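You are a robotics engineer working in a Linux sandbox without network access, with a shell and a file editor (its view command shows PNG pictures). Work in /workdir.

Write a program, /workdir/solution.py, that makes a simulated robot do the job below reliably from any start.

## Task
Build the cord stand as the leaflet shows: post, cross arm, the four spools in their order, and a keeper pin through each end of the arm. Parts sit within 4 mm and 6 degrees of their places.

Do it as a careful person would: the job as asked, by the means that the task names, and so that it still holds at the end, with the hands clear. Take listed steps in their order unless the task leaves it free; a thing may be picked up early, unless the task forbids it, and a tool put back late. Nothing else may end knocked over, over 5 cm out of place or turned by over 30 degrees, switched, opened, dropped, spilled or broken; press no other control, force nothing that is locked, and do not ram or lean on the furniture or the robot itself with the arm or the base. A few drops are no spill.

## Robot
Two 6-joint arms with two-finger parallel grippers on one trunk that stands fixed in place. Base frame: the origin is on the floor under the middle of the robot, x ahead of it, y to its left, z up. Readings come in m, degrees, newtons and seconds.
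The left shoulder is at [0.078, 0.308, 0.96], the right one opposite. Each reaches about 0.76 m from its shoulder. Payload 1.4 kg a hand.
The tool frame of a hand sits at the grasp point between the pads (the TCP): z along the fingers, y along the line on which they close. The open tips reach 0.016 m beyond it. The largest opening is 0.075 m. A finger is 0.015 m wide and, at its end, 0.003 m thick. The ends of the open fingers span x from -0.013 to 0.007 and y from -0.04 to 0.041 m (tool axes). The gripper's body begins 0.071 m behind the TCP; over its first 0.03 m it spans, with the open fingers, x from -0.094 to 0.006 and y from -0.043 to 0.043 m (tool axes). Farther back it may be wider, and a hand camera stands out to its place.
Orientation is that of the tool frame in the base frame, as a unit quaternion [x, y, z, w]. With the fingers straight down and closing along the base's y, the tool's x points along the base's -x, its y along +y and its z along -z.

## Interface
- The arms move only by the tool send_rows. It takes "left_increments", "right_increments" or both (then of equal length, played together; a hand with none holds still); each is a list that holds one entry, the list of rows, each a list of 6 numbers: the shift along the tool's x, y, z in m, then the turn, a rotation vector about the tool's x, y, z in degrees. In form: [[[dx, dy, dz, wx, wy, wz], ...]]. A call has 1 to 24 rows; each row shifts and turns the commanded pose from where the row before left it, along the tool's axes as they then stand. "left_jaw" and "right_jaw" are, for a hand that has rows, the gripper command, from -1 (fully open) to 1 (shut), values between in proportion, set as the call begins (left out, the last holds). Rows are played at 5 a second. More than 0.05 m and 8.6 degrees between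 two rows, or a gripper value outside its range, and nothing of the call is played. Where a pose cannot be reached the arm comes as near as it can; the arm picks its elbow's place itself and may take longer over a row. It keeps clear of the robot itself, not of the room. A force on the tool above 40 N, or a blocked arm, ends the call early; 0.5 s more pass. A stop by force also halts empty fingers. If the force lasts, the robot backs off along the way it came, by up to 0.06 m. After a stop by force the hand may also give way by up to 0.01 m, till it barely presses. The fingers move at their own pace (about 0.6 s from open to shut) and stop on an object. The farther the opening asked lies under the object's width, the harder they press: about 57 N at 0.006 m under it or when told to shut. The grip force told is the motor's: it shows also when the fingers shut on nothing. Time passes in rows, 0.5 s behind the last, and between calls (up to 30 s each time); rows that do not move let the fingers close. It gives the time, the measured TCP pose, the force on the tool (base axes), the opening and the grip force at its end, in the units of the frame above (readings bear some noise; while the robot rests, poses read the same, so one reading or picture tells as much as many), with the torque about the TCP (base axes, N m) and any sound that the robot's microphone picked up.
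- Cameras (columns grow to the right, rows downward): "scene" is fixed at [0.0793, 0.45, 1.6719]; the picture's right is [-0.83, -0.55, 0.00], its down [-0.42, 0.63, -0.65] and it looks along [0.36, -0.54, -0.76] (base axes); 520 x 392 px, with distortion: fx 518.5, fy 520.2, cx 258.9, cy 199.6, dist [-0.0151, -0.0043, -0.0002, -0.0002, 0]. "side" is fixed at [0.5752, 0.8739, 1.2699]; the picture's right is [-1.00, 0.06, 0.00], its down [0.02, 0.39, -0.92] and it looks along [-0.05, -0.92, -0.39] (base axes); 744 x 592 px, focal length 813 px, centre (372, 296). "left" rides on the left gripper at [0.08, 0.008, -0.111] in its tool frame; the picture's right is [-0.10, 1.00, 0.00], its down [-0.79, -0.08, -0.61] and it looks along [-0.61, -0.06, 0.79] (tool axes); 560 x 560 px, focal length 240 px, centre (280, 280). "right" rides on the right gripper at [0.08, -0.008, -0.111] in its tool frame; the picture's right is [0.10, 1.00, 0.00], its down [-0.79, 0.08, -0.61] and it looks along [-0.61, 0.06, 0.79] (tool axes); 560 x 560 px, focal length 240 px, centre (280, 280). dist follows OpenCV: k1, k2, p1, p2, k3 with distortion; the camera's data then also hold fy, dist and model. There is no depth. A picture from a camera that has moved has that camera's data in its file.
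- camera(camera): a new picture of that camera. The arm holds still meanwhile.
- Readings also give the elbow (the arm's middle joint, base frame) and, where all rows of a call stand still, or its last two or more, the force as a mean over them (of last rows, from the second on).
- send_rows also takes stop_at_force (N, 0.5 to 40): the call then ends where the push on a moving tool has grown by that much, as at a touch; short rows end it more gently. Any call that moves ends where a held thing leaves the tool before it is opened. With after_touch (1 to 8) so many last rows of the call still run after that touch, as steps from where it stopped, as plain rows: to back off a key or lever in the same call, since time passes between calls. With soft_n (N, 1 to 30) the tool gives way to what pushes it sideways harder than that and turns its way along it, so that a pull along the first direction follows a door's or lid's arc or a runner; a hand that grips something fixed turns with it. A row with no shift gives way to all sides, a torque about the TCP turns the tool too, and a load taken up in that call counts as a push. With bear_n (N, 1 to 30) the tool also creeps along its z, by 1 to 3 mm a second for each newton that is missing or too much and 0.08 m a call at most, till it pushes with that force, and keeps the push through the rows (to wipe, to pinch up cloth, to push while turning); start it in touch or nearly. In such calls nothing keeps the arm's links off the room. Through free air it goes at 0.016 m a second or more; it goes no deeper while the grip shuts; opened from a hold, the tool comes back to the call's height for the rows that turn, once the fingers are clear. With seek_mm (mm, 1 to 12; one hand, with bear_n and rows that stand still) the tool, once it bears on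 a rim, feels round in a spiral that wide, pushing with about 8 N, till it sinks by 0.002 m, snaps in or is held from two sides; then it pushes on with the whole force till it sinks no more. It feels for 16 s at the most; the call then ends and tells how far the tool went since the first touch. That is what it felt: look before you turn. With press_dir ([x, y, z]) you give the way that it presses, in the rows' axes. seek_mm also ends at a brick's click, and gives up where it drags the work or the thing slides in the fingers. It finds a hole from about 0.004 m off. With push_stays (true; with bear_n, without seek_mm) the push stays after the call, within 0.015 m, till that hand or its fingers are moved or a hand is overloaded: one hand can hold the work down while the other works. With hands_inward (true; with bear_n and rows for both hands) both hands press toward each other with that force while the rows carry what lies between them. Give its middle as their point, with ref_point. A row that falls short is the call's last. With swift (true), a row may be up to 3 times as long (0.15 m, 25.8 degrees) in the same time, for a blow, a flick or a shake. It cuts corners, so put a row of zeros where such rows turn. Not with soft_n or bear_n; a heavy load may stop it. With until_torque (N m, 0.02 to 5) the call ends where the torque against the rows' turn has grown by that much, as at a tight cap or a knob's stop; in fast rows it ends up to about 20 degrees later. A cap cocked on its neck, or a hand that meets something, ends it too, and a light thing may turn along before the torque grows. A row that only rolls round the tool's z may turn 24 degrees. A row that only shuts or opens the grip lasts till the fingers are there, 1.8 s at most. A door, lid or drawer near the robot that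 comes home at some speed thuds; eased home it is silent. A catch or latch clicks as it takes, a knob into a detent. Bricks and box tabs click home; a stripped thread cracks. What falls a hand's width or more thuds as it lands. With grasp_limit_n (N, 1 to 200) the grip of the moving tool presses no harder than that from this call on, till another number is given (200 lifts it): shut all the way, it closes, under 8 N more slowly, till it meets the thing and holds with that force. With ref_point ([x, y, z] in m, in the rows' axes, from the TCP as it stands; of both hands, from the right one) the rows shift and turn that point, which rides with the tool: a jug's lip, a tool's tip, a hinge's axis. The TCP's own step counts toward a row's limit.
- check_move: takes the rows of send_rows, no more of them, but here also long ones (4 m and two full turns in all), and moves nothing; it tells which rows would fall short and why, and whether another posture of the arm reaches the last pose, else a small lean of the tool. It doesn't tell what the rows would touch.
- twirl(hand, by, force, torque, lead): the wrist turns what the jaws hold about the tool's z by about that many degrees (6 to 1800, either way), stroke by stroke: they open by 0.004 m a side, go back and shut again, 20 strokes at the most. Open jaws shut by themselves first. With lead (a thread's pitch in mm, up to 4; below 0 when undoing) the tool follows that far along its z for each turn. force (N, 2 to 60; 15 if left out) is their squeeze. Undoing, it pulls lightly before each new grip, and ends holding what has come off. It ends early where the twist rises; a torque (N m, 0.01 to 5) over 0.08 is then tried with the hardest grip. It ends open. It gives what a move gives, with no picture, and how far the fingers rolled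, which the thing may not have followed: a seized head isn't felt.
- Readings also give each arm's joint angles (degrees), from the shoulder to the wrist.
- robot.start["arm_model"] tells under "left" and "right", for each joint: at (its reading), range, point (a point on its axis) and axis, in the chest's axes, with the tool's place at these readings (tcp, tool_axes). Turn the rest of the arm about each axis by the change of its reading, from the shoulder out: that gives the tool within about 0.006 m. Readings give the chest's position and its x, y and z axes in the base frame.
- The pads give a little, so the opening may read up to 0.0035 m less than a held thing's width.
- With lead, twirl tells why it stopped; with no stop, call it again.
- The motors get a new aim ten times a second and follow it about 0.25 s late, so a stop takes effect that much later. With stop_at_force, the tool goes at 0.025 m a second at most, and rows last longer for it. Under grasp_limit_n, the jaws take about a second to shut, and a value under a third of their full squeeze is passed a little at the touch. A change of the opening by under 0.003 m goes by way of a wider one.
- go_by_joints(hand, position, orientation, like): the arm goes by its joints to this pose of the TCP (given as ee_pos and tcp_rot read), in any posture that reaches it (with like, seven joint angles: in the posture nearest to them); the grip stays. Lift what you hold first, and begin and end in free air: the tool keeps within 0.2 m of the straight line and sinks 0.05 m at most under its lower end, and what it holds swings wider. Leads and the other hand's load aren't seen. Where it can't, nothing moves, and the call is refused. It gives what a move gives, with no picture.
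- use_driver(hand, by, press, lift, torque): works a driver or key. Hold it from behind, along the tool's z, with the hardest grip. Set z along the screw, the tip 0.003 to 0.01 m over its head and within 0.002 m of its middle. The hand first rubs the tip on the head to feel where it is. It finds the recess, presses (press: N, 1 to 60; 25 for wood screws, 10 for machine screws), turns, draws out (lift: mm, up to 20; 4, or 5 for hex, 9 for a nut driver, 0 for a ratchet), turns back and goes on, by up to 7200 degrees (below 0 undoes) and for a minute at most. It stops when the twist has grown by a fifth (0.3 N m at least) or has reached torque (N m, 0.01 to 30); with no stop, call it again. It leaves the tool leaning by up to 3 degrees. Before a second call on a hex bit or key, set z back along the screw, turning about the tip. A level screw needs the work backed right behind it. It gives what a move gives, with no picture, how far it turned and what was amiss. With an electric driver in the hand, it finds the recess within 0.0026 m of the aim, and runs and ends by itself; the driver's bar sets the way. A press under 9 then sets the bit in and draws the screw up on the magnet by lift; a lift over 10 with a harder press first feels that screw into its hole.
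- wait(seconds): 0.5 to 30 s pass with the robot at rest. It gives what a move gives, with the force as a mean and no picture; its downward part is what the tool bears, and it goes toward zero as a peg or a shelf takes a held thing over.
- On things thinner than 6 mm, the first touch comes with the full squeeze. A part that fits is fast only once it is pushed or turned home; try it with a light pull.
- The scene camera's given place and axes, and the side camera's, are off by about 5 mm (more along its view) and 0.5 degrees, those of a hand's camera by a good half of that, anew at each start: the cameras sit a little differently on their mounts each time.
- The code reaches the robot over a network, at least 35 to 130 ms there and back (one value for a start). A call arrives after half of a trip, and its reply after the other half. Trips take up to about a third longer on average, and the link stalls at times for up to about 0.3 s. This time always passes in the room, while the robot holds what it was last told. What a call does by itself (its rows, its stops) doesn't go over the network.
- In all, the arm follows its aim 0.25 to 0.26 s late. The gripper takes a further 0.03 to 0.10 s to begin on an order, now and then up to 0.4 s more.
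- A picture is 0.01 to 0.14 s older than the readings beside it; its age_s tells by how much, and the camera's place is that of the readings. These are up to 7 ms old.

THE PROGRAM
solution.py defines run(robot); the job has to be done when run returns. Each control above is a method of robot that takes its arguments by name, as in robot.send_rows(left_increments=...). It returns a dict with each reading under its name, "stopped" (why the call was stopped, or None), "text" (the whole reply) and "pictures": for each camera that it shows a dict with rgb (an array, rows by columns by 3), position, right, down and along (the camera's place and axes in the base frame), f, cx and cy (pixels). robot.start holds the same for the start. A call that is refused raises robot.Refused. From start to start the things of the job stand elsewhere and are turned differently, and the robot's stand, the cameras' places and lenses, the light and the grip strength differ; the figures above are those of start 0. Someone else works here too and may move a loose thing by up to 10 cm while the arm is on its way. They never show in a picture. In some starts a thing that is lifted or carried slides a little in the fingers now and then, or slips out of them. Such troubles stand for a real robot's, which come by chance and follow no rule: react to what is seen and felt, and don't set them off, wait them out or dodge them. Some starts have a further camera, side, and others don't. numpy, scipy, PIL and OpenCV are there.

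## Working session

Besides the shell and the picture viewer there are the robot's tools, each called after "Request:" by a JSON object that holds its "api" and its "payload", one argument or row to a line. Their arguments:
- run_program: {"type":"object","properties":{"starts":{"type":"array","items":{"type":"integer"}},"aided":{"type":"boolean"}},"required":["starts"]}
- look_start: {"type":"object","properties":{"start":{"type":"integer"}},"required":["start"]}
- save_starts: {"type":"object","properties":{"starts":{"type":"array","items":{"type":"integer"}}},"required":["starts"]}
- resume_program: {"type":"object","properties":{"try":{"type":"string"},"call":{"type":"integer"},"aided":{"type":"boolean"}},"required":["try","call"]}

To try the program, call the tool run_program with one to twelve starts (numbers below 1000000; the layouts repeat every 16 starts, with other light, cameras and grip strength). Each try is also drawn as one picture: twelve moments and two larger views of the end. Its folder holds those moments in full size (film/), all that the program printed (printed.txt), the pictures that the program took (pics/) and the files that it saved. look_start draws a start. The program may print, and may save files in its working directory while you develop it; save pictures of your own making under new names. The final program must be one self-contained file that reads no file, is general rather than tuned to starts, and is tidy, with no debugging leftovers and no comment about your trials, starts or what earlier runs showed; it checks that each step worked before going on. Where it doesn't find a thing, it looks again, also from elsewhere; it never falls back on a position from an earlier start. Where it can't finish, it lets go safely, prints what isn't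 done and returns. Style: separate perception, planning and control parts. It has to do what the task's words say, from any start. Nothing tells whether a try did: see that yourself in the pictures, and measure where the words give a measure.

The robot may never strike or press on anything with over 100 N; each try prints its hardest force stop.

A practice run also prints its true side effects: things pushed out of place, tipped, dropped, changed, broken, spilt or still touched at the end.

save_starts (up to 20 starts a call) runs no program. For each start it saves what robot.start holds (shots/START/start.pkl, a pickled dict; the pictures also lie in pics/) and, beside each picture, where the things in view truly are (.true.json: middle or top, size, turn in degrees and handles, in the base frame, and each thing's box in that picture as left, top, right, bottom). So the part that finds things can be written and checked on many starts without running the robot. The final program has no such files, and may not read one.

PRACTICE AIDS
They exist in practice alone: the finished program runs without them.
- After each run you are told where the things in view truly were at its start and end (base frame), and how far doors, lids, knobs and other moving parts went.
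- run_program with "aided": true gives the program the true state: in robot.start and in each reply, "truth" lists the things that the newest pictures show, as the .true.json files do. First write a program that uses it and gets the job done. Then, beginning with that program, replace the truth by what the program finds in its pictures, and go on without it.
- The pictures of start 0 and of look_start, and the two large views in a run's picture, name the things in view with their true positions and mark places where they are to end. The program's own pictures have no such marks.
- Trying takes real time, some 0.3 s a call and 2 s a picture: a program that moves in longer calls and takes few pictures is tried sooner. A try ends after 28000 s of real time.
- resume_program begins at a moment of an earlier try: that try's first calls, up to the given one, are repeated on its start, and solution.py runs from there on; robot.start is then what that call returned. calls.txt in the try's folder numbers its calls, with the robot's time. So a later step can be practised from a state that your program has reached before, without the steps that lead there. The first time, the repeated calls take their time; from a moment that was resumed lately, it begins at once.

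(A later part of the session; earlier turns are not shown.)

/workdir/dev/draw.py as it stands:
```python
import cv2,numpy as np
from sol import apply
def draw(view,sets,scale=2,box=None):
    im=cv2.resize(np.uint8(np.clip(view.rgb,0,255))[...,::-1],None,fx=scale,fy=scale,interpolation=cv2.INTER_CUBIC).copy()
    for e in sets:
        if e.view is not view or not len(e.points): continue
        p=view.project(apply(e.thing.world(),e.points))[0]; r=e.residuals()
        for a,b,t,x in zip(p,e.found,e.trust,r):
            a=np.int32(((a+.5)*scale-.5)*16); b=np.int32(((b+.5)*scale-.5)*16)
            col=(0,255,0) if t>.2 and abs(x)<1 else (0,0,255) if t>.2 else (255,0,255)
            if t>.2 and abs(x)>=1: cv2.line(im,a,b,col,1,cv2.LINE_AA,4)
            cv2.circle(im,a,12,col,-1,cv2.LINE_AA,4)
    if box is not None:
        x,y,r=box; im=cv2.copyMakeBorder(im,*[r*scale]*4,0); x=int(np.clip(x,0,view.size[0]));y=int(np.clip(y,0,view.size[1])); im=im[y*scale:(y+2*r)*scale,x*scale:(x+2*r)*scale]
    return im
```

```bash
cd /workdir; cat src/g_plan.py
```

```text
# ============================================================================
# PLANNING
# ============================================================================

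class Seat:
    """Where a part belongs on the thing that carries it. It goes in along the seat's -z."""

    def __init__(self, base, T, tip, depth, let_go, slack, force):
        self.base, self.T, self.force = base, T, force
        self.tip, self.depth, self.let_go, self.slack = -tip * MM * EZ, depth * MM, let_go * MM, slack * MM

    def goal(self, out=0.0):
        """The part's pose in the world while it is still so far out."""
        return self.base.world() @ self.T @ shift(z=out)


def post_seat(world):
    return Seat(world.foot, shift(z=PLATE_TOP * MM), 0, FOOT_TOP - PLATE_TOP, 0, 0.8, 15)


def arm_seat(world):
    return Seat(world.post, shift(z=POST_SHOULDER * MM) @ turn(2, 90), 0, POST_TOP - POST_SHOULDER, 0, 1.0, 15)


def spool_seat(world, end, rank):
    """The end is +1 for the robot's left; the rank counts the spools between this one and the hub."""
    middle = HUB_HALF + SPOOL_HALF * (1 + 2 * rank)
    T = shift(end * middle * MM, 0, ROD_HEIGHT * MM) @ turn(1, 90 * end)
    return Seat(world.arm, T, SPOOL_HALF, ROD_END + SPOOL_HALF - middle, 0, 1.2, 2)


def pin_seat(world, end):
    T = shift(end * PIN_HOLE * MM, 0, (ROD_HEIGHT + ROD_RADIUS + HEAD_HALF) * MM)
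    return Seat(world.arm, T, PIN_TIP, PIN_TIP - HEAD_HALF, 12, 0.6, 2)


def leaflet_steps(world):
    """The leaflet's steps: the parts that will do, and their seat."""
    red, black, blue, green = world.spools
    return [([world.post], post_seat(world)), ([world.arm], arm_seat(world)),
            ([red], spool_seat(world, -1, 0)), ([black], spool_seat(world, 1, 0)),
            ([blue], spool_seat(world, -1, 1)), ([green], spool_seat(world, 1, 1)),
            (world.pins, pin_seat(world, -1)), (world.pins, pin_seat(world, 1))]


def levelled(kind, T):
    """A round part's pose, spun so that its y is level."""
    return T @ pose(spin(2, np.arctan2(T[2, 1], T[2, 0]))) if kind.round and abs(T[2, 2]) < 0.9 else T


def nearest_twin(kind, T, like):
    """The pose that looks the same as T and is turned least from like."""
    twins = T @ kind.twins
    T = twins[np.einsum("kij,ij->k", twins[:, :3, :3], like[:3, :3]).argmax()]
    return T @ pose(spin(2, gap(T, like)[5])) if kind.round else T


# ----------------------------------------------------------------------------
# Grips
# ----------------------------------------------------------------------------

def finger_probes(opening):
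    return np.vstack([FINGER_SHAPES[k].probes + k * opening / 2 * EY for k in (1, -1)])


HAND_PROBES = np.vstack([PALM.probes, CAMERA.probes])
HAND_CORNERS = np.vstack([PALM.corners, CAMERA.corners])


class Grips:
    """Poses of the tool in a part's frame, with their widths and costs. Some serve only to carry."""

    def __init__(self, kind):
        rows = [(frame @ turn(1, 180 + tilt) @ pose(p=-np.array(pad) * MM), width * MM, cost, fits)
                for frame, tilt, pad, width, cost, fits in getattr(self, "_" + kind.name)()]
        rows = [row for row in rows if self._clear(kind.shape, *row[:2])]
        self.T, self.width, self.cost, self.fits = (np.array(column) for column in zip(*rows))

    @staticmethod
    def _clear(shape, T, width):
        return (shape.distance(apply(T, finger_probes(width + 6 * MM))).min() > 0.5 * MM
                and shape.distance(apply(T, HAND_PROBES)).min() > 10 * MM)

    @staticmethod
    def _post():
        for height, tilt in itertools.product((72, 90), range(-120, 121, 15)):
            yield shift(z=height * MM), tilt, (-2, 0, 0), 2 * POST_HALF, abs(tilt) / 150, True

    @staticmethod
    def _arm():
        for roll, tilt in itertools.product((0, 90, 180, 270), range(-45, 46, 15)):
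            width = HUB_TOP if roll % 180 else 2 * HUB_HALF
            yield shift(z=20 * MM) @ turn(0, roll), tilt, (-2, 0, 2), width, abs(tilt) / 150, roll == 0
        for x, roll, tilt in itertools.product((-36, 36), range(0, 360, 15), (-30, -15, 0, 15, 30)):
            frame = shift(x * MM, 0, ROD_HEIGHT * MM) @ turn(0, roll)
            yield frame, tilt, (-1, 0, 5), 2 * ROD_RADIUS, 1.5, True

    @staticmethod
    def _spool():
        for tilt in range(0, 180, 10):
            yield np.eye(4), tilt, (-3.5, 0, 2), 2 * CORD_RADIUS, abs(tilt - 90) / 120, True
        yield turn(0, 90), 0, (-3.5, 0, -4), 2 * SPOOL_HALF, 0.5, False

    @staticmethod
    def _pin():
        """For a pin that lies, the pads' lower corner reaches only a little past its axis."""
        tip, _, half_width, _ = FINGER[-1]
        for tilt in range(0, 360, 10):
            yield np.eye(4), tilt, (0, 0, 6), 2 * HEAD_RADIUS, 0.0, True
            along, across = np.cos(tilt * DEG), np.sin(tilt * DEG)
            for up, cost in ((0, 0.2), (3, 0.5)) if abs(across) > 0.6 else ():
                end = ((half_width * abs(along) - 5) * np.sign(across), 0, up - 1.3 * half_width * abs(across) * along)
                yield pose(p=np.array(end) * MM), tilt, (0, 0, tip), 2 * HEAD_RADIUS, cost + along ** 2, True


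# ----------------------------------------------------------------------------
# Room to move
# ----------------------------------------------------------------------------

TRUNK = Node(np.eye(4), None, block_shape((-200, 150, 420, 780, 905)))
WIDEST = 0.075
FLOOR_EASE = 4.5


def clearances(points, obstacles, floor_ease=1.0, limit=0.025):
    """For each list of points, the least distance to the obstacles."""
    flat = points.reshape(-1, 3)
    each = [thing.shape.distance(apply(inv(thing.world()), flat), limit, floor_ease) for thing in obstacles]
    return np.min(each, 0).reshape(points.shape[:-1]).min(-1)


def clearance(points, obstacles, floor_ease=1.0):
    return clearances(points, obstacles, floor_ease).min()


class Space:
    """The room that some obstacles leave to one arm."""

    def __init__(self, body, obstacles):
        self.body, self.model, self.obstacles = body, body.model, obstacles

    def joints(self, poses):
        """The joint angles for tool poses, or None if one of them is out of reach."""
        q = self.model.ik(poses)
        return q if self.model.margin(q).min() > 2.5 * DEG else None

    def arm_room(self, q):
        """Least clearance of the links, the palm and the camera, whose shapes are rough."""
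        _, fore, wrist, tool = self.model.frames(q)
        points = np.concatenate([apply(fore, LINKS[1].probes), apply(wrist, LINKS[2].probes),
                                 apply(tool, HAND_PROBES)], -2)
        return clearance(points, self.obstacles) - 8 * MM

    def finger_room(self, poses, opening):
        """Least clearance of the fingers, which may come nearer to a floor than to other things."""
        return clearance(apply(poses, finger_probes(opening)), self.obstacles, FLOOR_EASE)

    def room(self, q, opening):
        """Least clearance of the whole arm and of what it holds."""
        tool, held = self.model.fk(q), self.body.held
        least = min(self.arm_room(q), clearance(apply(tool, finger_probes(opening)), self.obstacles))
        if held is not None:
            least = min(least, clearance(apply(tool @ held.T, held.shape.probes), self.obstacles))
        return least

    def _between(self, a, b):
        """Postures on the way from a to b, about 20 mm apart for the hand."""
        A, B = self.model.fk(np.array([a, b]))
        x = gap(A, B)
        count = int(max((norm(x[:3]) + 0.12 * norm(x[3:])) / 0.02, np.abs(b - a).max() / (4 * DEG))) + 2
        return np.linspace(a, b, count)

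    def _raised(self, q, height):
        """A posture so much higher, drawn back toward the shoulder if need be."""
        T = self.model.fk(q)
        inward = unit((self.body.chain.base - T[:3, 3]) * (1, 1, 0))
        for back in (0, 0.3, 0.7, 1.2):
            raised = self.joints(moved(T, height * (EZ + back * inward)))
            if raised is not None:
                return raised
        return q

    def route(self, goal, opening):
        """Postures from the present one to a goal, clear of everything; None if there is no way."""
        start = self.body.q
        ends = [(self.model.fk(q)[:3, 3], self.room(q, opening)) for q in (start, goal)]

        def free(path):
            places = self.model.fk(path)[:, :3, 3]
            need = np.min([room - 2 * MM + 0.12 * norm(places - end) for end, room in ends], 0).clip(None, 12 * MM)
            return self.model.margin(path[1:]).min() > 0 and all(
                self.room(path[k:k + 3], opening) >= need[k:k + 3].min() for k in range(0, len(path), 3))

        random = np.random.default_rng(2)
        heights = sorted(itertools.product((0, 0.04, 0.09, 0.15, 0.22), repeat=2), key=sum)
        for attempt, (first, last) in enumerate(heights * 3):
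            stops = [start, self._raised(start, first), self._raised(goal, last), goal]
            if attempt >= len(heights):
                stops.insert(2, self._raised((stops[1] + stops[2]) / 2 + random.normal(0, 15 * DEG, 6), 0.08))
            path = np.vstack([start] + [self._between(a, b)[1:] for a, b in zip(stops, stops[1:])
                                        if np.abs(a - b).max() > 0.1 * DEG] + [goal])
            if free(path):
                return path
        return None


def strain(margin):
    """The cost of working near a joint's limit."""
    return np.where(margin > 3 * DEG, np.maximum(1 - margin / (20 * DEG), 0) ** 2 * 2, np.inf)


def crowding(room, least, plenty):
    """The cost of a small clearance."""
    return np.inf if room < least else 3 * max((plenty - room) / (plenty - least), 0) ** 2


class Visit:
    """How the open hand gets to and from a tool pose: the way it backs off, and its opening."""

    def __init__(self, tool, away, opening, cost):
        self.tool, self.away, self.opening, self.cost = tool, away, opening, cost


class Leg:
    """One carry of a part by one hand, to a resting place or to its seat."""

    def __init__(self, body, width, take, give, source, target, final, cost):
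        self.body, self.width, self.take, self.give = body, width, take, give
        self.source, self.target, self.final, self.cost = source, target, final, cost


STAND_OFF, LIFT, HOVER = 0.055, 0.045, 0.012


def visit_part(space, tool, width, part):
    """The best way for the open hand to and from a part (a node) that it grips at this pose."""
    best = Visit(tool, ORIGIN, width, np.inf)
    for up in (0, 0.5, 2):
        away = unit(up * EZ - tool[:3, 2]) * STAND_OFF
        poses = moved(tool, np.linspace(0, 1, 8)[:, None] * away)
        q = space.joints(poses)
        if q is None or best.cost < 0.1 * up:
            continue
        cost = crowding(Space(space.body, space.obstacles + [part]).arm_room(q[::2]), 0, 12 * MM) + 0.1 * up
        for spare, price in ((20 * MM, 0), (13 * MM, 0.3), (8 * MM, 1.0), (5 * MM, 2.0)):
            if cost + price < best.cost:
                total = cost + price + crowding(space.finger_room(poses, width + spare), 2 * MM, 6 * MM)
                if total < best.cost:
                    best = Visit(tool, away, width + spare, total)
    return best


def visit_rest(space, tool, width, part):
    """Taking a part from where it lies, or putting it there."""
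    poses = moved(tool, np.linspace(0, LIFT, 5)[:, None] * EZ)
    q = space.joints(poses)
    if q is None or space.finger_room(poses, width) < 2 * MM or space.arm_room(q[::2]) < 0:
        return Visit(tool, ORIGIN, width, np.inf)
    return visit_part(space, tool, width, part)


def visit_seat(space, tool, width, part, seat):
    """Putting a part into its seat."""
    poses = moved(tool, np.linspace(seat.let_go, seat.depth + HOVER, 12)[:, None] * seat.goal()[:3, 2])
    q = space.joints(poses)
    cost = np.inf if q is None else crowding(space.finger_room(poses, width), 1 * MM, 4 * MM)
    if cost < np.inf:
        cost += crowding(space.arm_room(q), 2 * MM, 15 * MM) + strain(space.model.margin(q).min())
    if cost == np.inf:
        return Visit(tool, ORIGIN, width, np.inf)
    visit = visit_part(space, poses[0], width, part)
    visit.cost += cost
    return visit


class WaySearch:
    """The cheapest way of a part to its seat, over places, hands and grips.

    Place 0 is where the part lies, place 1 its seat, and the rest are places to put it down
    between two legs. Costs are guessed for all choices and worked out only along the best way.
    now are the obstacles at present, later those once the first leg is done.
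    """

    STOP_COST = 3.0

    def __init__(self, planner, part, seat, now, later):
        self.planner, self.part, self.seat, self.now, self.later = planner, part, seat, now, later
        self.bodies, self.grips = list(planner.bodies.values()), planner.grips[part.kind.name]
        self.places, self.visits = [levelled(part.kind, part.world()), seat.goal()], {}
        self.costs = np.stack([self._guess(self.places[0], now, 2 * MM, ORIGIN),
                               self._guess(self.places[1], later, 1 * MM, seat.goal()[:3, 2] * seat.let_go)])
        self.costs[1][:, ~self.grips.fits] = np.inf

    def _guess(self, place, obstacles, least, offset):
        """For each hand, grip and twin: the cost by reach and by room at the gripping pose alone."""
        tools = moved(place @ self.part.kind.twins @ self.grips.T[:, None], offset)
        costs = np.full((len(self.bodies),) + tools.shape[:2], np.inf)
        some = tools[..., 2, 2] < 0.35
        for hand, body in enumerate(self.bodies):
            costs[hand][some] = strain(body.model.margin(body.model.ik(tools[some])))
        for width in np.unique(self.grips.width):
            some = (costs.min(0) < np.inf) & (self.grips.width == width)[:, None]
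            if some.any():
                fingers = np.vstack([FINGER_SHAPES[k].corners + k * width / 2 * EY for k in (1, -1)])
                tight = clearances(apply(tools[some], fingers), obstacles, FLOOR_EASE, 5 * MM) < least
                tight |= clearances(apply(tools[some], HAND_CORNERS), obstacles, 1.0, 10 * MM) < 8 * MM
                costs[:, some] += np.where(tight, np.inf, 0)
        return costs

    def _add_resting_places(self):
        places = self.planner.resting_places(self.part, self.later)
        floors = self.planner.world.furniture()
        self.costs = np.stack(list(self.costs) + [self._guess(T, floors, 2 * MM, ORIGIN) for T in places])
        self.places += places

    def _work_out(self, place, hand, grip, twin):
        node = Node(self.places[place] @ self.part.kind.twins[twin], None, self.part.shape)
        space = Space(self.bodies[hand], self.later if place else self.now)
        arguments = space, node.T @ self.grips.T[grip], self.grips.width[grip], node
        visit = visit_seat(*arguments, self.seat) if place == 1 else visit_rest(*arguments)
        self.visits[place, hand, grip, twin] = visit
        self.costs[place, hand, grip, twin] += visit.cost
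        return visit.cost

    def _cheapest(self, stops):
        """The cost of the best way by present costs, and its visits as (place, hand, grip, twin)."""
        least = self.costs.min(3).reshape(len(self.places), -1)
        carry = np.tile(self.grips.cost, len(self.bodies))
        ahead, choices = least[1] + carry, []
        for _ in range(stops):
            onward = least[2:] + ahead
            through = least[2:] + onward.min(1, keepdims=True)
            choices.append((through.argmin(0), onward.argmin(1)))
            ahead = through.min(0) + carry + self.STOP_COST
        holds, route = [(least[0] + ahead).argmin()], [0]
        for where, onward in reversed(choices):
            route.append(2 + where[holds[-1]])
            holds.append(onward[route[-1] - 2])
        route.append(1)
        keys = [(place, *divmod(hold, len(self.grips.cost))) for k, hold in enumerate(holds) for place in route[k:k + 2]]
        return (least[0] + ahead).min(), [(*key, self.costs[key].argmin()) for key in keys]

    def first_leg(self, stops=(0, 1, 2)):
        """The first leg of the best way with one of these numbers of stops, or None."""
        best, bound = None, np.inf
        for count in stops:
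            if bound <= self.STOP_COST * count + 0.5 or self.costs[:2].min((1, 2, 3)).max() == np.inf:
                break
            if count and len(self.places) == 2:
                self._add_resting_places()
            for _ in range(600 if len(self.places) > 2 or not count else 0):
                total, keys = self._cheapest(count)
                fresh = sorted((key for key in keys if key not in self.visits), key=lambda key: key[0] > 1)
                if total >= bound:
                    break
                if not fresh:
                    best, bound = self._leg(*keys[:2], total), total
                    break
                for key in fresh:
                    if self._work_out(*key) > 0.5:
                        break
        return best

    def _leg(self, take, give, cost):
        twins = self.part.kind.twins
        place, hand, grip, twin = give
        return Leg(self.bodies[hand], self.grips.width[grip], self.visits[take], self.visits[give],
                   self.places[0] @ twins[take[3]], self.places[place] @ twins[twin], place == 1, cost)


class Planner:
    """Chooses hands, grips, resting places and viewpoints."""

    def __init__(self, world, bodies):
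        self.world, self.bodies = world, bodies
        self.grips = {part.kind.name: Grips(part.kind) for part in self.world.parts[:3] + self.world.pins[:1]}

    def obstacles(self, *but):
        """What stands on and around the table."""
        things = [thing for thing in self.world.things(*but) if thing not in self.world.with_state("held")]
        return things + [TRUNK] + [self.world.leaflet] * (self.world.leaflet is not None)

    def space(self, body):
        """The room that is there just now, with the other arm where it stands."""
        other = next(b for b in self.bodies.values() if b is not body)
        return Space(body, self.obstacles() + other.pieces() + [other.held] * (other.held is not None))

    def resting_places(self, part, obstacles):
        """Free, level places on the board and the poses in which the part can be left there."""
        world, random, places = self.world, np.random.default_rng(3), []
        others = [thing for thing in obstacles if thing not in (world.table, world.board)]
        choices = list(itertools.product((-0.09, -0.03, 0.03, 0.085), np.arange(-0.30, 0.31, 0.04),
                                         part.kind.rests[:part.kind.steady], range(0, 360, 30)))
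        random.shuffle(choices)
        for x, y, rest, yaw in sorted(choices, key=lambda c: abs(c[1]) * random.uniform()):
            T = world.board.T @ shift(x, y) @ turn(2, yaw) @ rest.T
            points = apply(T, part.shape.probes)
            wider = points + 8 * MM * unit(points - points.mean(0))
            if np.abs(world.ground(wider) - world.board.T[2, 3]).max() < 1 * MM:
                T = world.set_down(T, part.shape)
                if clearance(apply(T, part.shape.probes), others) > 18 * MM:
                    places.append(T)
            if len(places) == 60:
                break
        return places

    def viewpoint(self, body, target, distance, wish):
        """A posture from which the hand's camera sees a point, about along a wished direction."""
        aim = unit(body.mount[:3, :3] @ (0, -0.33, 1))
        tools = pose(spin(2, np.arange(0, 360, 15)[:, None, None] * DEG)
                     @ spin(1, np.arange(90, 226, 12)[:, None] * DEG)
                     @ spin(2, np.arange(-60, 61, 30) * DEG)).reshape(-1, 4, 4)
        sights = tools[:, :3, :3] @ aim
        eyes = target - distance * sights
        q = body.model.ik(moved(tools, eyes - apply(tools, body.mount[:3, 3])))
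        costs = strain(body.model.margin(q)) + 4 * norm(sights - unit(wish)) ** 2
        costs += 0.15 * np.nan_to_num(norm(q - body.q))
        space = self.space(body)
        for k in np.argsort(costs)[:150]:
            if costs[k] == np.inf:
                break
            hidden = cast(space.obstacles, eyes[k], sights[k][None])[0][0] < distance - 0.03
            if not hidden and space.room(q[k], WIDEST) > 12 * MM:
                return q[k]
        return None
```

```bash
cd /workdir; cat src/h_arm.py src/i_job.py
```

```text
# ============================================================================
# CONTROL
# ============================================================================

class Arm:
    """Drives one arm. Its joints are soft and stick, so the command leads them by their friction."""

    FRICTION = np.array([0.3, 1.1, 1.1, 0.75, 0.6, 0.55]) * DEG
    DROOP = np.array([0, 0, -0.33, 0, 0, 0]) * DEG
    STIFFNESS = np.array([80.0, 80, 80, 10, 10, 10])
    STILL = np.array([0.04, 0.04, 0.05, 0.09, 0.11, 0.2]) * DEG
    FAST, SLOW = 0.030, 0.008

    def __init__(self, robot, body, bodies):
        self.robot, self.body, self.bodies = robot, body, bodies
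        self.lead = np.array([self.DROOP - self.FRICTION, self.DROOP + self.FRICTION])
        self.command = None
        self.sounds = ""

    def _read(self, reply):
        for body in self.bodies.values():
            body.read(reply)

    def _anchor(self):
        """Rows count from the commanded pose, so set that to a known one where the arm stands."""
        T = self.body.chain.fk(self.body.motors + self.lead.mean(0))
        try:
            self._read(self.robot.go_by_joints(hand=self.body.side, position=T[:3, 3].tolist(),
                                               orientation=Rotation.from_matrix(T[:3, :3]).as_quat().tolist()))
        except self.robot.Refused:
            pass
        self.command = T

    def _send(self, poses, **options):
        """Command these poses one after another; Trouble if the robot stops or falls short."""
        side, rows, last = self.body.side, [], self.command
        for T in poses:
            x = gap(last, T)
            count = int(max(norm(x[:3]) / 0.047, norm(x[3:]) / (8.2 * DEG))) + 1
            between = nudge(last, np.linspace(0, 1, count + 1)[:, None] * x)
            rows += (gap(between[:-1], between[1:]) / np.repeat([1, DEG], 3)).tolist()
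            last = T
        for first in range(0, len(rows), 24):
            self.command = None
            reply = self.robot.send_rows(**{side + "_increments": [rows[first:first + 24]]}, **options)
            self._read(reply)
            if reply["stopped"] or "out of reach" in reply["text"]:
                raise Trouble(f"the {side} arm was stopped: {reply['stopped'] or 'out of reach'}")
        self.command = last

    def follow(self, path, pace=FAST, push=None, touching=False):
        """Go through true joint angles at a pace (m a row). push = (force, point in the tool frame)."""
        body = self.body
        if self.command is None:
            self._anchor()
        path = np.vstack([body.q, path])
        if np.isnan(path).any():
            raise Trouble("a pose is out of reach")
        steps = gap(body.chain.fk(path[:-1]), body.chain.fk(path[1:]))
        length = np.r_[0, np.cumsum(np.maximum(norm(steps[:, :3]), 0.28 * norm(steps[:, 3:])) + 1e-9)]
        marks = np.linspace(0, length[-1], int(length[-1] / pace) + 2)[1:]
        at, way, commands = body.q.copy(), np.zeros(6), []
        for q in np.stack([np.interp(marks, length, column) for column in path.T], 1):
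            moves = np.abs(q - at) > self.STILL
            way[moves], at[moves] = np.sign(q - at)[moves], q[moves]
            aim = at - body.model.bend(body.torque(at), np.where(way == 0, body.slack, way))
            torque = -body.load_torque(at)
            if push is not None:
                torque += push[0] @ body.chain.jacobian(at, push[1])[:3]
            middle = aim + self.lead.mean(0) + torque / self.STIFFNESS
            commands.append(middle + way * np.ptp(self.lead, axis=0) / 2)
        self._send(body.chain.fk(np.array(commands + commands[-1:] * 3 + [middle])))
        if not touching and push is None:
            self._learn(aim - body.motors, way)

    def _learn(self, short, way):
        """Adapt the lead to how far each joint fell short of its aim."""
        change = np.clip(short, -0.7 * DEG, 0.7 * DEG) * np.where(np.abs(short) > 0.4 * DEG, 0.55, 0.15)
        self.lead += np.array([way < 0, way > 0]) * change
        usual = self.DROOP + np.outer([-1, 1], self.FRICTION)
        self.lead = np.clip(self.lead, usual - self.FRICTION - 0.3 * DEG, usual + self.FRICTION + 0.3 * DEG)

    def straight(self, T, pace=SLOW, **options):
        self.follow(self.body.model.ik(line(self.body.tool.T, T)[1:]), pace, **options)

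    def reach(self, T, within, point=ORIGIN, free=ORIGIN, tries=4):
        """Go straight to a pose and correct till a point of the tool is there. Along free, less care is taken."""
        for _ in range(tries):
            miss = apply(self.body.tool.T, point) - apply(T, point)
            miss -= 0.7 * free * (miss @ free)
            if norm(miss) < within and norm(gap(self.body.tool.T, T)[3:]) < 1.2 * DEG:
                return
            self.straight(T)

    def jaws(self, opening, force=200):
        """Open the fingers so far, or shut them for 0."""
        if self.command is None:
            self._anchor()
        jaw = float(np.clip(1 - 2 * opening / WIDEST, -1, 1))
        self._send([self.command] * 4, **{self.body.side + "_jaw": jaw}, grasp_limit_n=force)


# ----------------------------------------------------------------------------
# The job
# ----------------------------------------------------------------------------

class Job:
    """Finds the parts and builds them in, step by step, checking each."""

    def __init__(self, robot):
        self.world = World()
        self.bodies = {side: Body(robot.start, side) for side in SIDES}
        self.arms = {side: Arm(robot, body, self.bodies) for side, body in self.bodies.items()}
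        self.eyes = Eyes(robot, self.world, self.bodies)
        self.planner = Planner(self.world, self.bodies)

    # Moving about

    def go(self, body, q, opening=None):
        """Bring an arm to a posture by a free path."""
        path = self.planner.space(body).route(q, body.opening)
        if path is None:
            raise Trouble(f"no free path for the {body.side} arm")
        self.arms[body.side].follow(path[1:])
        if opening is not None and abs(opening - body.opening) > 2 * MM:
            self.arms[body.side].jaws(opening)

    def park(self, body):
        """Put an arm out of the way, beside the board."""
        sign = SIDES[body.side]
        T = shift(0.27, 0.49 * sign, 1.0) @ turn(2, 25 * sign) @ turn(1, 180)
        if norm(body.tool.T[:3, 3] - T[:3, 3]) > 0.04:
            self.go(body, body.model.ik(T))

    def other(self, body):
        return next(b for b in self.bodies.values() if b is not body)

    # Looking

    def look(self, body):
        """A placed picture from a hand; what it shows of the loose parts is taken in."""
        view = self.eyes.look(body.side) or self.eyes.look(body.side)
        if view is None:
            raise Trouble(f"the {body.side} camera's picture could not be placed")
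        self.eyes.review(view)
        return view

    def look_at(self, body, target, distance, wish):
        """A placed picture of a point, or None if that hand can't get one."""
        q = self.planner.viewpoint(body, target, distance, wish)
        try:
            if q is not None:
                self.go(body, q)
                return self.look(body)
        except Trouble:
            pass
        return None

    def survey(self):
        """Find the board and all parts; the pictures also teach each arm where it truly is."""
        world = self.world
        views = self.eyes.find_board(False) or self.eyes.find_board(True)
        if views is None:
            raise Trouble("the board was not found")
        finder = Finder(world, views)
        finder.find(world.post)
        for side, sign in SIDES.items():
            body = self.bodies[side]
            self.park(self.other(body))
            for x, y, wish in ((0.0, 0.27, (0.35, 0.1, -1)), (0.03, 0.08, (0.5, -0.45, -1)), (0.08, 0.2, (0.8, -0.1, -1))):
                views.append(self.look_at(body, apply(world.board.T, (x, y * sign, 0)), 0.38, np.array(wish) * (1, sign, 1)))
        for part in world.parts:
            part.state = "lost"
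        finder = Finder(world, [view for view in views if view is not None])
        world.leaflet = finder.leaflet()
        for part in world.parts:
            finder.find(part)

    def search(self, part):
        """Look for a lost part from one place after another."""
        raise Trouble(f"the {part.name} was not found")

    # Handling

    def take(self, part, leg):
        """Grip a part and lift it."""
        body, arm, kind = leg.body, self.arms[leg.body.side], part.kind
        tool, away = leg.take.tool, leg.take.away
        grip = inv(leg.source) @ tool
        self.park(self.other(body))
        self.go(body, body.model.ik(moved(tool, away)), leg.take.opening)
        for share in (0.4, 0.0):
            self.look(body)
            if part.state != "loose":
                raise Trouble(f"the {part.name} is no longer there")
            place = nearest_twin(kind, part.T, leg.source)
            tool = place @ grip
            change = gap(leg.take.tool, tool)
            if norm(change[:3]) > 6 * MM or norm(change[3:]) > 8 * DEG:
                raise Trouble(f"the {part.name} lies otherwise than planned")
            arm.reach(moved(tool, share * away), 1.5 * MM if share else 1 * MM, 10 * MM * EZ)
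        off = gap(np.eye(4), inv(body.tool.T) @ tool) * (1, 0, 1, 0, 1, 0)
        arm.jaws(0)
        if abs(body.opening - leg.width) > 5.5 * MM:
            arm.jaws(leg.take.opening)
            arm.straight(moved(tool, away))
            raise Trouble(f"the fingers missed the {part.name}")
        part.T, part.state, body.held = nudge(np.eye(4), off) @ inv(grip), "held", part
        part.parent, part.cov = body.tool, grip_doubt(kind, part.T, 1.0, 2.0)
        arm.straight(moved(body.tool.T, LIFT * EZ), touching=True)

    def release(self, part, visit, state, base=None):
        """Open the fingers and back off."""
        body = next(body for body in self.bodies.values() if body.held is part)
        arm = self.arms[body.side]
        part.hang_on(base)
        part.state, body.held = state, None
        part.cov = about_centre(part.kind, spread(1, 1, 1, 1, 1, 1))
        arm.jaws(visit.opening)
        arm.straight(moved(body.tool.T, visit.away), touching=True)

    def inspect_held(self, part, body, *more):
        view = self.look(body)
        for thing in more:
            self.eyes.measure([view], thing)
        if not self.eyes.measure([view], part):
            raise Trouble(f"the {part.name} does not show in the hand")
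        return view

    def put_down(self, part, leg):
        """Leave the held part at a resting place."""
        body, arm = leg.body, self.arms[leg.body.side]
        self.go(body, body.model.ik(moved(leg.target @ inv(part.T), 0.03 * EZ)))
        self.inspect_held(part, body)
        tool = leg.target @ inv(part.T)
        arm.reach(moved(tool, 4 * MM * EZ), 1.5 * MM)
        arm.straight(moved(tool, -1 * MM * EZ), touching=True)
        self.release(part, leg.give, "loose")

    def build_in(self, part, leg, seat):
        """Bring the held part into its seat and let go."""
        body, arm = leg.body, self.arms[leg.body.side]
        twin = inv(seat.goal()) @ leg.target
        bases = [thing for thing in seat.base.chain()[::-1] if thing in self.world.parts]

        def tool_at(out):
            return seat.goal(out) @ twin @ inv(part.T)

        def tip():
            return apply(part.T @ inv(twin), seat.tip)

        def miss():
            return apply(inv(seat.goal()) @ body.tool.T, tip()) - seat.tip

        self.go(body, body.model.ik(tool_at(seat.depth + HOVER + 0.01)))
        self.inspect_held(part, body, *bases)
        axis = seat.goal()[:3, 2]
        for attempt in range(4):
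            for _ in range(3):
                arm.reach(tool_at(seat.depth + 4 * MM), seat.slack, tip(), axis, 6)
                self.inspect_held(part, body, *bases)
                note("aligned", miss() / MM)
                if norm(miss()[:2]) < 1.3 * seat.slack:
                    break
            arm.straight(tool_at(seat.depth - 9 * MM), 4 * MM, touching=True)
            note("entered", miss() / MM, body.force)
            if miss()[2] < seat.depth - 5 * MM:
                break
            self.inspect_held(part, body, *bases)
            arm.straight(tool_at(seat.depth + 6 * MM), touching=True)
        else:
            raise Trouble(f"the {part.name} did not enter")
        aside = seat.goal()[:3, :2] @ miss()[:2]
        arm.straight(moved(tool_at(seat.let_go), aside), 5 * MM, touching=True)
        note("slid", miss() / MM, body.force)
        if not seat.let_go:
            for force in (seat.force / 2, seat.force):
                arm.straight(moved(body.tool.T, -axis * (miss()[2] + 2 * MM)), push=(-axis * force, tip()))
                note("pushed", force, miss() / MM, body.force)
            self.inspect_held(part, body, *bases)
            note("seen", miss() / MM)
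            arm.straight(body.tool.T, touching=True)
        self.release(part, leg.give, "built", seat.base)
        part.T = seat.T
        part.cov = about_centre(part.kind, spread(1, 1, 4 + seat.let_go / MM, 1.5, 1.5, 1.5))
        view = self.look(body)
        for thing in bases + [part]:
            note(thing.name, self.eyes.measure([view], thing))
        note("result", gap(seat.T, part.T) / POSE_UNITS)

    def install(self, parts, seat):
        for attempt in range(5):
            try:
                legs = []
                for part in [part for part in parts if part.state != "built"]:
                    if part.state == "lost":
                        self.search(part)
                    obstacles = self.planner.obstacles(part)
                    legs.append((WaySearch(self.planner, part, seat, obstacles, obstacles).first_leg(), part))
                legs = [pair for pair in legs if pair[0] is not None]
                if not legs:
                    raise Trouble("no way")
                leg, part = min(legs, key=lambda pair: pair[0].cost)
                note("leg", part.name, leg.body.side, leg.final, leg.cost)
                self.take(part, leg)
                if leg.final:
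                    self.build_in(part, leg, seat)
                    return
                self.put_down(part, leg)
            except Trouble as trouble:
                note("TROUBLE", trouble)
                if any(body.held for body in self.bodies.values()):
                    raise
        raise Trouble("gave up")

    def run(self):
        self.survey()
        for parts, seat in leaflet_steps(self.world):
            self.install(parts, seat)
        for body in self.bodies.values():
            self.park(body)


def note(*words):
    pass


def run(robot):
    try:
        Job(robot).run()
    except Trouble as trouble:
        print("Not done:", trouble)
```

View /workdir/start0/pics/000_side.png

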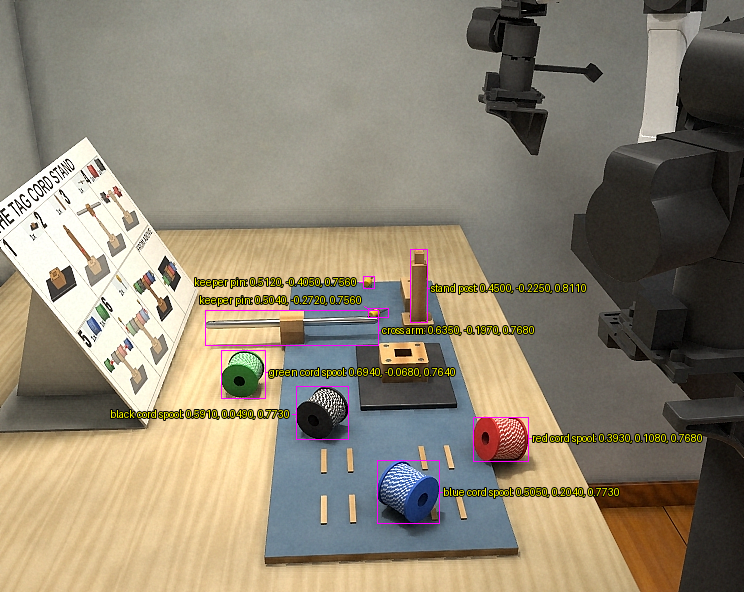

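```bash
cd /workdir; ls runs; ls runs/008_start18 runs/008_start18/ov runs/008_start18/pics; cat runs/008_start18/printed.txt | grep -v "joints allow" | cut -c1-200 | head -120
```

```text
002_start2
003_start1
004_start1
005_start1
006_start17
006_start18
008_start18
008_start27
runs/008_start18:
calls.txt
film
film.png
log.pkl
ov
pics
printed.txt
solution.py

runs/008_start18/ov:
002.jpg
003.jpg
004.jpg
005.jpg
006.jpg
007.jpg
008.jpg
009.jpg
010.jpg
011.jpg
012.jpg
013.jpg
014.jpg
015.jpg
016.jpg
017.jpg
018.jpg
019.jpg
020.jpg
021.jpg
022.jpg
023.jpg

runs/008_start18/pics:
000_left.json
000_left.png
000_right.json
000_right.png
000_scene.json
000_scene.png
000_side.json
000_side.png
001_scene.json
001_scene.png
002_side.json
002_side.png
008_left.json
008_left.png
011_left.json
011_left.png
013_left.json
013_left.png
017_right.json
017_right.png
020_right.json
020_right.png
022_right.json
022_right.png
026_right.json
026_right.png
031_right.json
031_right.png
038_right.json
038_right.png
040_right.json
040_right.png
045_right.json
045_right.png
047_right.json
047_right.png
050_right.json
050_right.png
056_right.json
056_right.png
058_right.json
058_right.png
067_right.json
067_right.png
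074_right.json
074_right.png
076_right.json
076_right.png
086_right.json
086_right.png
094_right.json
094_right.png
097_right.json
097_right.png
[  2     0s p02] find post True [ -74.6 -150.8   62.1]
[  7    14s p03] look left True 0.94 1380 [-4.1  6.   5.1 -0.  -2.7  1.8]
[  9    18s p04] look left True 0.95 2346 [ 0.3 -1.8  4.1 -0.5 -0.1  0.3]
[ 11    21s p05] look left True 0.96 2349 [-3.3  1.1 -1.5  0.  -0.5 -0.1]
[ 14    28s p06] look right True 0.97 1329 [-0.5 -4.4 -3.1 -4.8 -0.1 -4.8]
[ 16    31s p07] look right True 0.96 2223 [-1.4 -0.1 -0.7  0.1 -0.2  0.1]
[ 18    34s p08] look right True 0.99 1747 [-1.1  0.3 -2.1  0.5 -0.1 -0.2]
[ 18    34s p08] find post True [ -75.  -150.1   61.6]
[ 18    34s p08] find cross arm True [-164.2 -148.3   10.3]
[ 18    34s p08] find red spool True [-164.4  162.4   15.4]
[ 18    34s p08] find black spool True [-83.4 307.7  25.3]
[ 18    34s p08] find blue spool True [-170.1   84.8   15.4]
[ 18    34s p08] find green spool True [115.5 269.6  24.1]
[ 18    34s p08] find keeper pin True [-146.3   22.7   10. ]
[ 18    34s p08] find keeper pin True [-146.  -347.2   10.1]
[ 18    34s p08] leg post right True 0.2
[ 20    59s p08]    jaws right (np.float64(0.041999999999999996),) 41.9
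[ 21    59s p09] look right True 0.99 2061 [ 0.8 -0.7 -0.1  0.2  0.2 -0.3]
[ 24    64s p09]    reach 3 calls, miss [1.  0.5 0.9] [-0.1  0.2 -0.1]
[ 25    64s p10] look right True 0.99 2166 [-1.6  0.2 -0.1  0.  -0.1  0. ]
[ 26    67s p10]    reach 1 calls, miss [0.4 0.1 0.7] [ 0.2  0.3 -0.1]
[ 27    68s p10]    jaws right (0,) 21.1
[ 30    74s p11] look right True 1.0 2328 [ 3.8  1.1  0.9  0.2  0.3 -0.4]
[ 30    74s p11]    measure post held True 0.72 225 [-0.5  0.1  0.  -0.3  0.3 -0.1]
[ 31    76s p11]    reach 1 calls, miss [ 0.2 -0.5  1.1] [ 0. -0.  0.]
[ 32    76s p12] look right True 0.99 2338 [-1.2 -1.4  0.5  0.2 -0.   0.1]
[ 32    76s p12]    measure post held True 0.69 193 [ 2.1 -0.1  0.5 -0.2 -2.6 -0.1]
[ 32    76s p12] aligned [ 6.4 -2.2 33.9]
[ 35    81s p12]    reach 3 calls, miss [-0.2  0.   0.8] [0.2 0.1 0.1]
[ 36    81s p13] look right True 0.97 2355 [ 0.8  0.4 -0.2 -0.1  0.2  0. ]
[ 36    81s p13]    measure post held True 0.67 191 [ 0.2  0.  -0.  -0.   0.  -0. ]
[ 36    81s p13] aligned [-1.2  0.6 32.6]
[ 37    83s p13]    reach 1 calls, miss [-0.6 -0.3  0.8] [ 0.1 -0.   0.1]
[ 38    83s p14] look right True 0.98 2350 [-0.2  0.1  0.1  0.  -0.   0. ]
[ 38    83s p14]    measure post held True 0.63 179 [ 0.1  0.  -0.  -0.   0.1 -0. ]
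[ 38    83s p14] aligned [-0.3 -0.1 32.8]
[ 39    85s p14] entered [-0.6 -0.7 27.6] [-0.5 -0.6  4.6]
[ 40    85s p15] look right True 0.99 2280 [-0.   0.  -0.1 -0.   0.  -0. ]
[ 40    85s p15]    measure post held True 0.64 184 [ 0.1  0.  -0.  -0.   0.1 -0. ]
[ 44    92s p15]    reach 3 calls, miss [-0.4 -0.6 -0.5] [-0.1 -0.1  0. ]
[ 45    92s p16] look right True 0.98 2351 [ 0.2  0.1  0.3 -0.   0.   0. ]
[ 45    92s p16]    measure post held True 0.63 189 [ 0. -0. -0.  0. -0. -0.]
[ 45    92s p16] aligned [-0.5 -0.5 31.2]
[ 46    94s p16] entered [-0.1 -0.3 27.5] [ 0.1 -0.6  5.2]
[ 47    94s p17] look right True 0.99 2288 [-0.1 -0.  -0.3  0.  -0.  -0.1]
[ 47    94s p17]    measure post held True 0.64 184 [ 0. -0. -0.  0. -0. -0.]
[ 53   104s p17]    reach 5 calls, miss [-0.6 -0.2  0.5] [-0.1 -0.2  0.1]
[ 54   104s p18] look right True 0.97 2338 [ 0.2 -0.6  0.5  0.1  0.  -0. ]
[ 54   104s p18]    measure post held True 0.67 182 [ 0.  0. -0.  0.  0. -0.]
[ 54   104s p18] aligned [-0.6 -1.  32. ]
[ 59   112s p18]    reach 5 calls, miss [ 0.3 -0.7 -0.4] [-0.1 -0.   0.1]
[ 60   112s p19] look right True 0.98 2351 [ 0.2  0.4  0.1 -0.   0.   0.1]
[ 60   112s p19]    measure post held True 0.61 189 [ 0. -0. -0.  0. -0.  0.]
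[ 60   112s p19] aligned [ 0.1 -0.2 31.4]
[ 61   114s p19] entered [-0.5 -0.7 27.2] [-0.7  0.4  5.8]
[ 62   114s p20] look right True 0.99 2294 [-0.3 -0.  -0.3 -0.  -0.   0. ]
[ 62   114s p20]    measure post held True 0.64 184 [ 0. -0. -0.  0. -0.  0.]
[ 69   126s p20]    reach 6 calls, miss [0.6 0.5 0.1] [0.1 0.1 0. ]
[ 70   126s p21] look right True 0.98 2374 [-0.9  0.1 -0.7 -0.  -0.1  0. ]
[ 70   126s p21]    measure post held True 0.66 177 [-0. -0. -0.  0.  0.  0.]
[ 70   126s p21] aligned [ 1.2  0.6 33.2]
[ 76   136s p21]    reach 6 calls, miss [-0.  -0.2 -0.5] [-0.  -0.   0.1]
[ 77   136s p22] look right True 0.98 2357 [-0.1 -0.1 -0.  -0.   0.   0. ]
[ 77   136s p22]    measure post held True 0.64 189 [-0.  0.  0.  0. -0.  0.]
[ 77   136s p22] aligned [ 0.  -0.2 31.6]
[ 78   138s p22] entered [-0.1 -1.3 27.6] [ 0.4 -0.2  6.3]
[ 79   138s p23] look right True 0.98 2295 [ 0.2  0.4 -0.2 -0.   0.  -0. ]
[ 79   138s p23]    measure post held True 0.62 184 [-3.1  0.1  0.7  0.1  3.3  0. ]
[ 80   140s p23] TROUBLE the post did not enter
Not done: the post did not enter
[ 80   140s p23] END cpu 29.46
```

```bash
cd /workdir; cat shots/0/pics/000_side.true.json | head -c 2500; echo; cat dev/crop.py dev/mont.py; cat dev/t_start.py dev/t_plan.py
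```

```text
{"time_s": 0.0, "things": [{"name": "stand post", "centre": [0.45, -0.225, 0.811], "size": [0.022, 0.022, 0.124], "yaw": -90.0, "tilt": 0, "foot_top_z": [0.749, 0.873], "box": [410, 249, 427, 322]}, {"name": "cross arm", "centre": [0.635, -0.197, 0.768], "size": [0.248, 0.034, 0.038], "yaw": -179.0, "tilt": 0, "foot_top_z": [0.749, 0.787], "box": [205, 310, 378, 345]}, {"name": "black cord spool", "centre": [0.591, 0.049, 0.773], "size": [0.04, 0.048, 0.048], "yaw": 60.0, "tilt": 0, "foot_top_z": [0.749, 0.797], "box": [296, 386, 348, 439]}, {"name": "red cord spool", "centre": [0.393, 0.108, 0.768], "size": [0.04, 0.048, 0.048], "yaw": 19.0, "tilt": 15, "foot_top_z": [0.74, 0.796], "box": [473, 417, 528, 461]}, {"name": "green cord spool", "centre": [0.694, -0.068, 0.764], "size": [0.04, 0.048, 0.048], "yaw": -98.0, "tilt": 0, "foot_top_z": [0.74, 0.788], "box": [221, 350, 265, 398]}, {"name": "blue cord spool", "centre": [0.505, 0.204, 0.773], "size": [0.04, 0.048, 0.048], "yaw": -49.0, "tilt": 0, "foot_top_z": [0.749, 0.797], "box": [377, 460, 439, 523]}, {"name": "keeper pin", "centre": [0.504, -0.272, 0.756], "size": [0.013, 0.013, 0.038], "yaw": 132.0, "tilt": 90, "foot_top_z": [0.749, 0.762], "box": [368, 308, 388, 317]}, {"name": "keeper pin", "centre": [0.512, -0.405, 0.756], "size": [0.013, 0.013, 0.038], "yaw": 158.0, "tilt": 90, "foot_top_z": [0.749, 0.762], "box": [363, 276, 374, 288]}]}
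import sys,cv2,numpy as np
from mont import mont
def crops(out,cols,size,items):
    ims=[]
    for f,x,y,r,*rest in items:
        i=cv2.imread(f); i=cv2.copyMakeBorder(i,200,200,200,200,0)
        c=i[200+y-r:200+y+r,200+x-r:200+x+r]
        if rest: c=c[::-1,::-1]
        ims.append(cv2.resize(c,(size,size),interpolation=cv2.INTER_CUBIC))
    mont(ims,cols,out)
import sys,cv2,numpy as np
def mont(ims,cols,out,scale=1):
    ims=[cv2.resize(i,None,fx=scale,fy=scale,interpolation=cv2.INTER_CUBIC) if scale!=1 else i for i in ims]
    h=max(i.shape[0] for i in ims);w=max(i.shape[1] for i in ims)
    rows=(len(ims)+cols-1)//cols
    G=np.zeros((rows*h,cols*w,3),np.uint8)
    for n,i in enumerate(ims): G[n//cols*h:n//cols*h+i.shape[0],n%cols*w:n%cols*w+i.shape[1]]=i
    cv2.imwrite(out,G)
if __name__=='__main__':
    out,cols,scale=sys.argv[1],int(sys.argv[2]),float(sys.argv[3])
    ims=[]
    for f in sys.argv[4:]:
        i=cv2.imread(f); cv2.putText(i,f.split('/')[-1][:-4],(3,14),0,0.5,(0,255,255),1); ims.append(i)
    mont(ims,cols,out,scale)
import sys,pickle,time,json,glob; sys.path.insert(0,'dev')
from sol import *
from mont import mont
from draw import draw
np.set_printoptions(precision=2,suppress=True,linewidth=200)
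def truth(n):
    d={}
    for f in glob.glob(f'shots/{n%16+16}/pics/*.true.json')+glob.glob(f'shots/{n%16}/pics/*.true.json'):
        for t in json.load(open(f))['things']: d[(t['name'],tuple(np.round(t['centre'],2)))]=t
    return list(d.values())
class Still:
    def __init__(s,n): s.start=pickle.load(open(f'shots/{n}/start.pkl','rb'))
    def camera(s,camera): return s.start
def one(n,verbose=True):
    t0=time.time(); robot=Still(n); W=World(); B={h:Body(robot.start,h) for h in SIDES}; E=Eyes(robot,W,B)
    T=truth(n); foot=[t for t in T if 'foot' in t['name']][0]['centre']; bt=np.array([foot[0]+.04,foot[1],.749])
    V=E.find_board(False); V+=[E.look(c) for c in SIDES]; print(n,[v is not None for v in V],end=' '); V=[v for v in V if v]
    F=Finder(W,V); W.leaflet=F.leaflet(); print('leaflet',W.leaflet and W.leaflet.shape.low)
    for p in W.parts:
        ok=F.find(p); key={'post':'post','cross arm':'cross','keeper pin':'pin'}.get(p.name,p.name.split()[0])
        c=apply(inv(W.board.T),p.centre())+bt; tt=[t for t in T if key in t['name']]
        if tt:
            t=min(tt,key=lambda t:norm(c-t['centre'])); e=(c-t['centre'])*1000
        if verbose and (not ok or not tt or norm(e)>3): print('   ',p.name,ok,e if tt else None)
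    pickle.dump(dict(parts=[(p.state,inv(W.board.T)@p.T) for p in W.parts],bt=bt,leaflet=W.leaflet and W.leaflet.shape.corners),open(f'v/world{n}.pkl','wb'))
    return W,B,E,V
if __name__=='__main__':
    for n in map(int,sys.argv[1:]): one(n)
import sys; sys.path.insert(0,'dev')
from t_start import *
def load(n):
    for m in (n,n+16,n-16):
        try: d=pickle.load(open(f'v/world{m}.pkl','rb'))
        except FileNotFoundError: continue
        if all(s=='loose' for s,_ in d['parts']): break
    robot=Still(n); W=World(); B={h:Body(robot.start,h) for h in SIDES}
    W.board.T=pose(p=d['bt'])
    for p,(s,T) in zip(W.parts,d['parts']):
        p.state,p.T=s,W.board.T@T
        if s=='loose' and not any(norm(p.T[:3,3]-S[:3,3])<.006 for S in W.sockets(p)): p.T=W.set_down(p.T,p.shape)
    return W,B
def show(T): 
    z=T[:3,2]; return f"tilt {np.degrees(np.arccos(-z[2])):3.0f} az {np.degrees(np.arctan2(z[1],z[0])):4.0f}"
for n in map(int,sys.argv[1:]):
    W,B=load(n); P=Planner(W,B); print('layout',n,W.board.T[:2,3])
    for parts,seat in leaflet_steps(W):
        part=next((p for p in parts if p.state=='loose'),None)
        if part is None: print('   missing'); continue
        for k in range(4):
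            t=time.time(); r=WaySearch(P,part,seat,P.obstacles(part),P.obstacles(part)).first_leg()
            if r is None: print(f'   {part.name:12s} NO WAY {time.time()-t:.1f}s',(inv(W.board.T)@part.T)[:3,3]*1000); break
            leg,c=r,r.cost
            if c>1.6 or not leg.final: print(f"   {part.name:12s} {leg.body.side:5s} {'fit ' if leg.final else 'park'} cost {c:4.1f} w {leg.width*1000:.0f} take[{show(leg.take.tool)} open {(leg.take.opening-leg.width)*1000:2.0f} c {leg.take.cost:.1f}] give[{show(leg.give.tool)} open {(leg.give.opening-leg.width)*1000:2.0f} c {leg.give.cost:.1f}] {time.time()-t:.1f}s")
            part.T=leg.target
            if leg.final: break
        part.state='built'; part.parent=seat.base; part.T=seat.T
```

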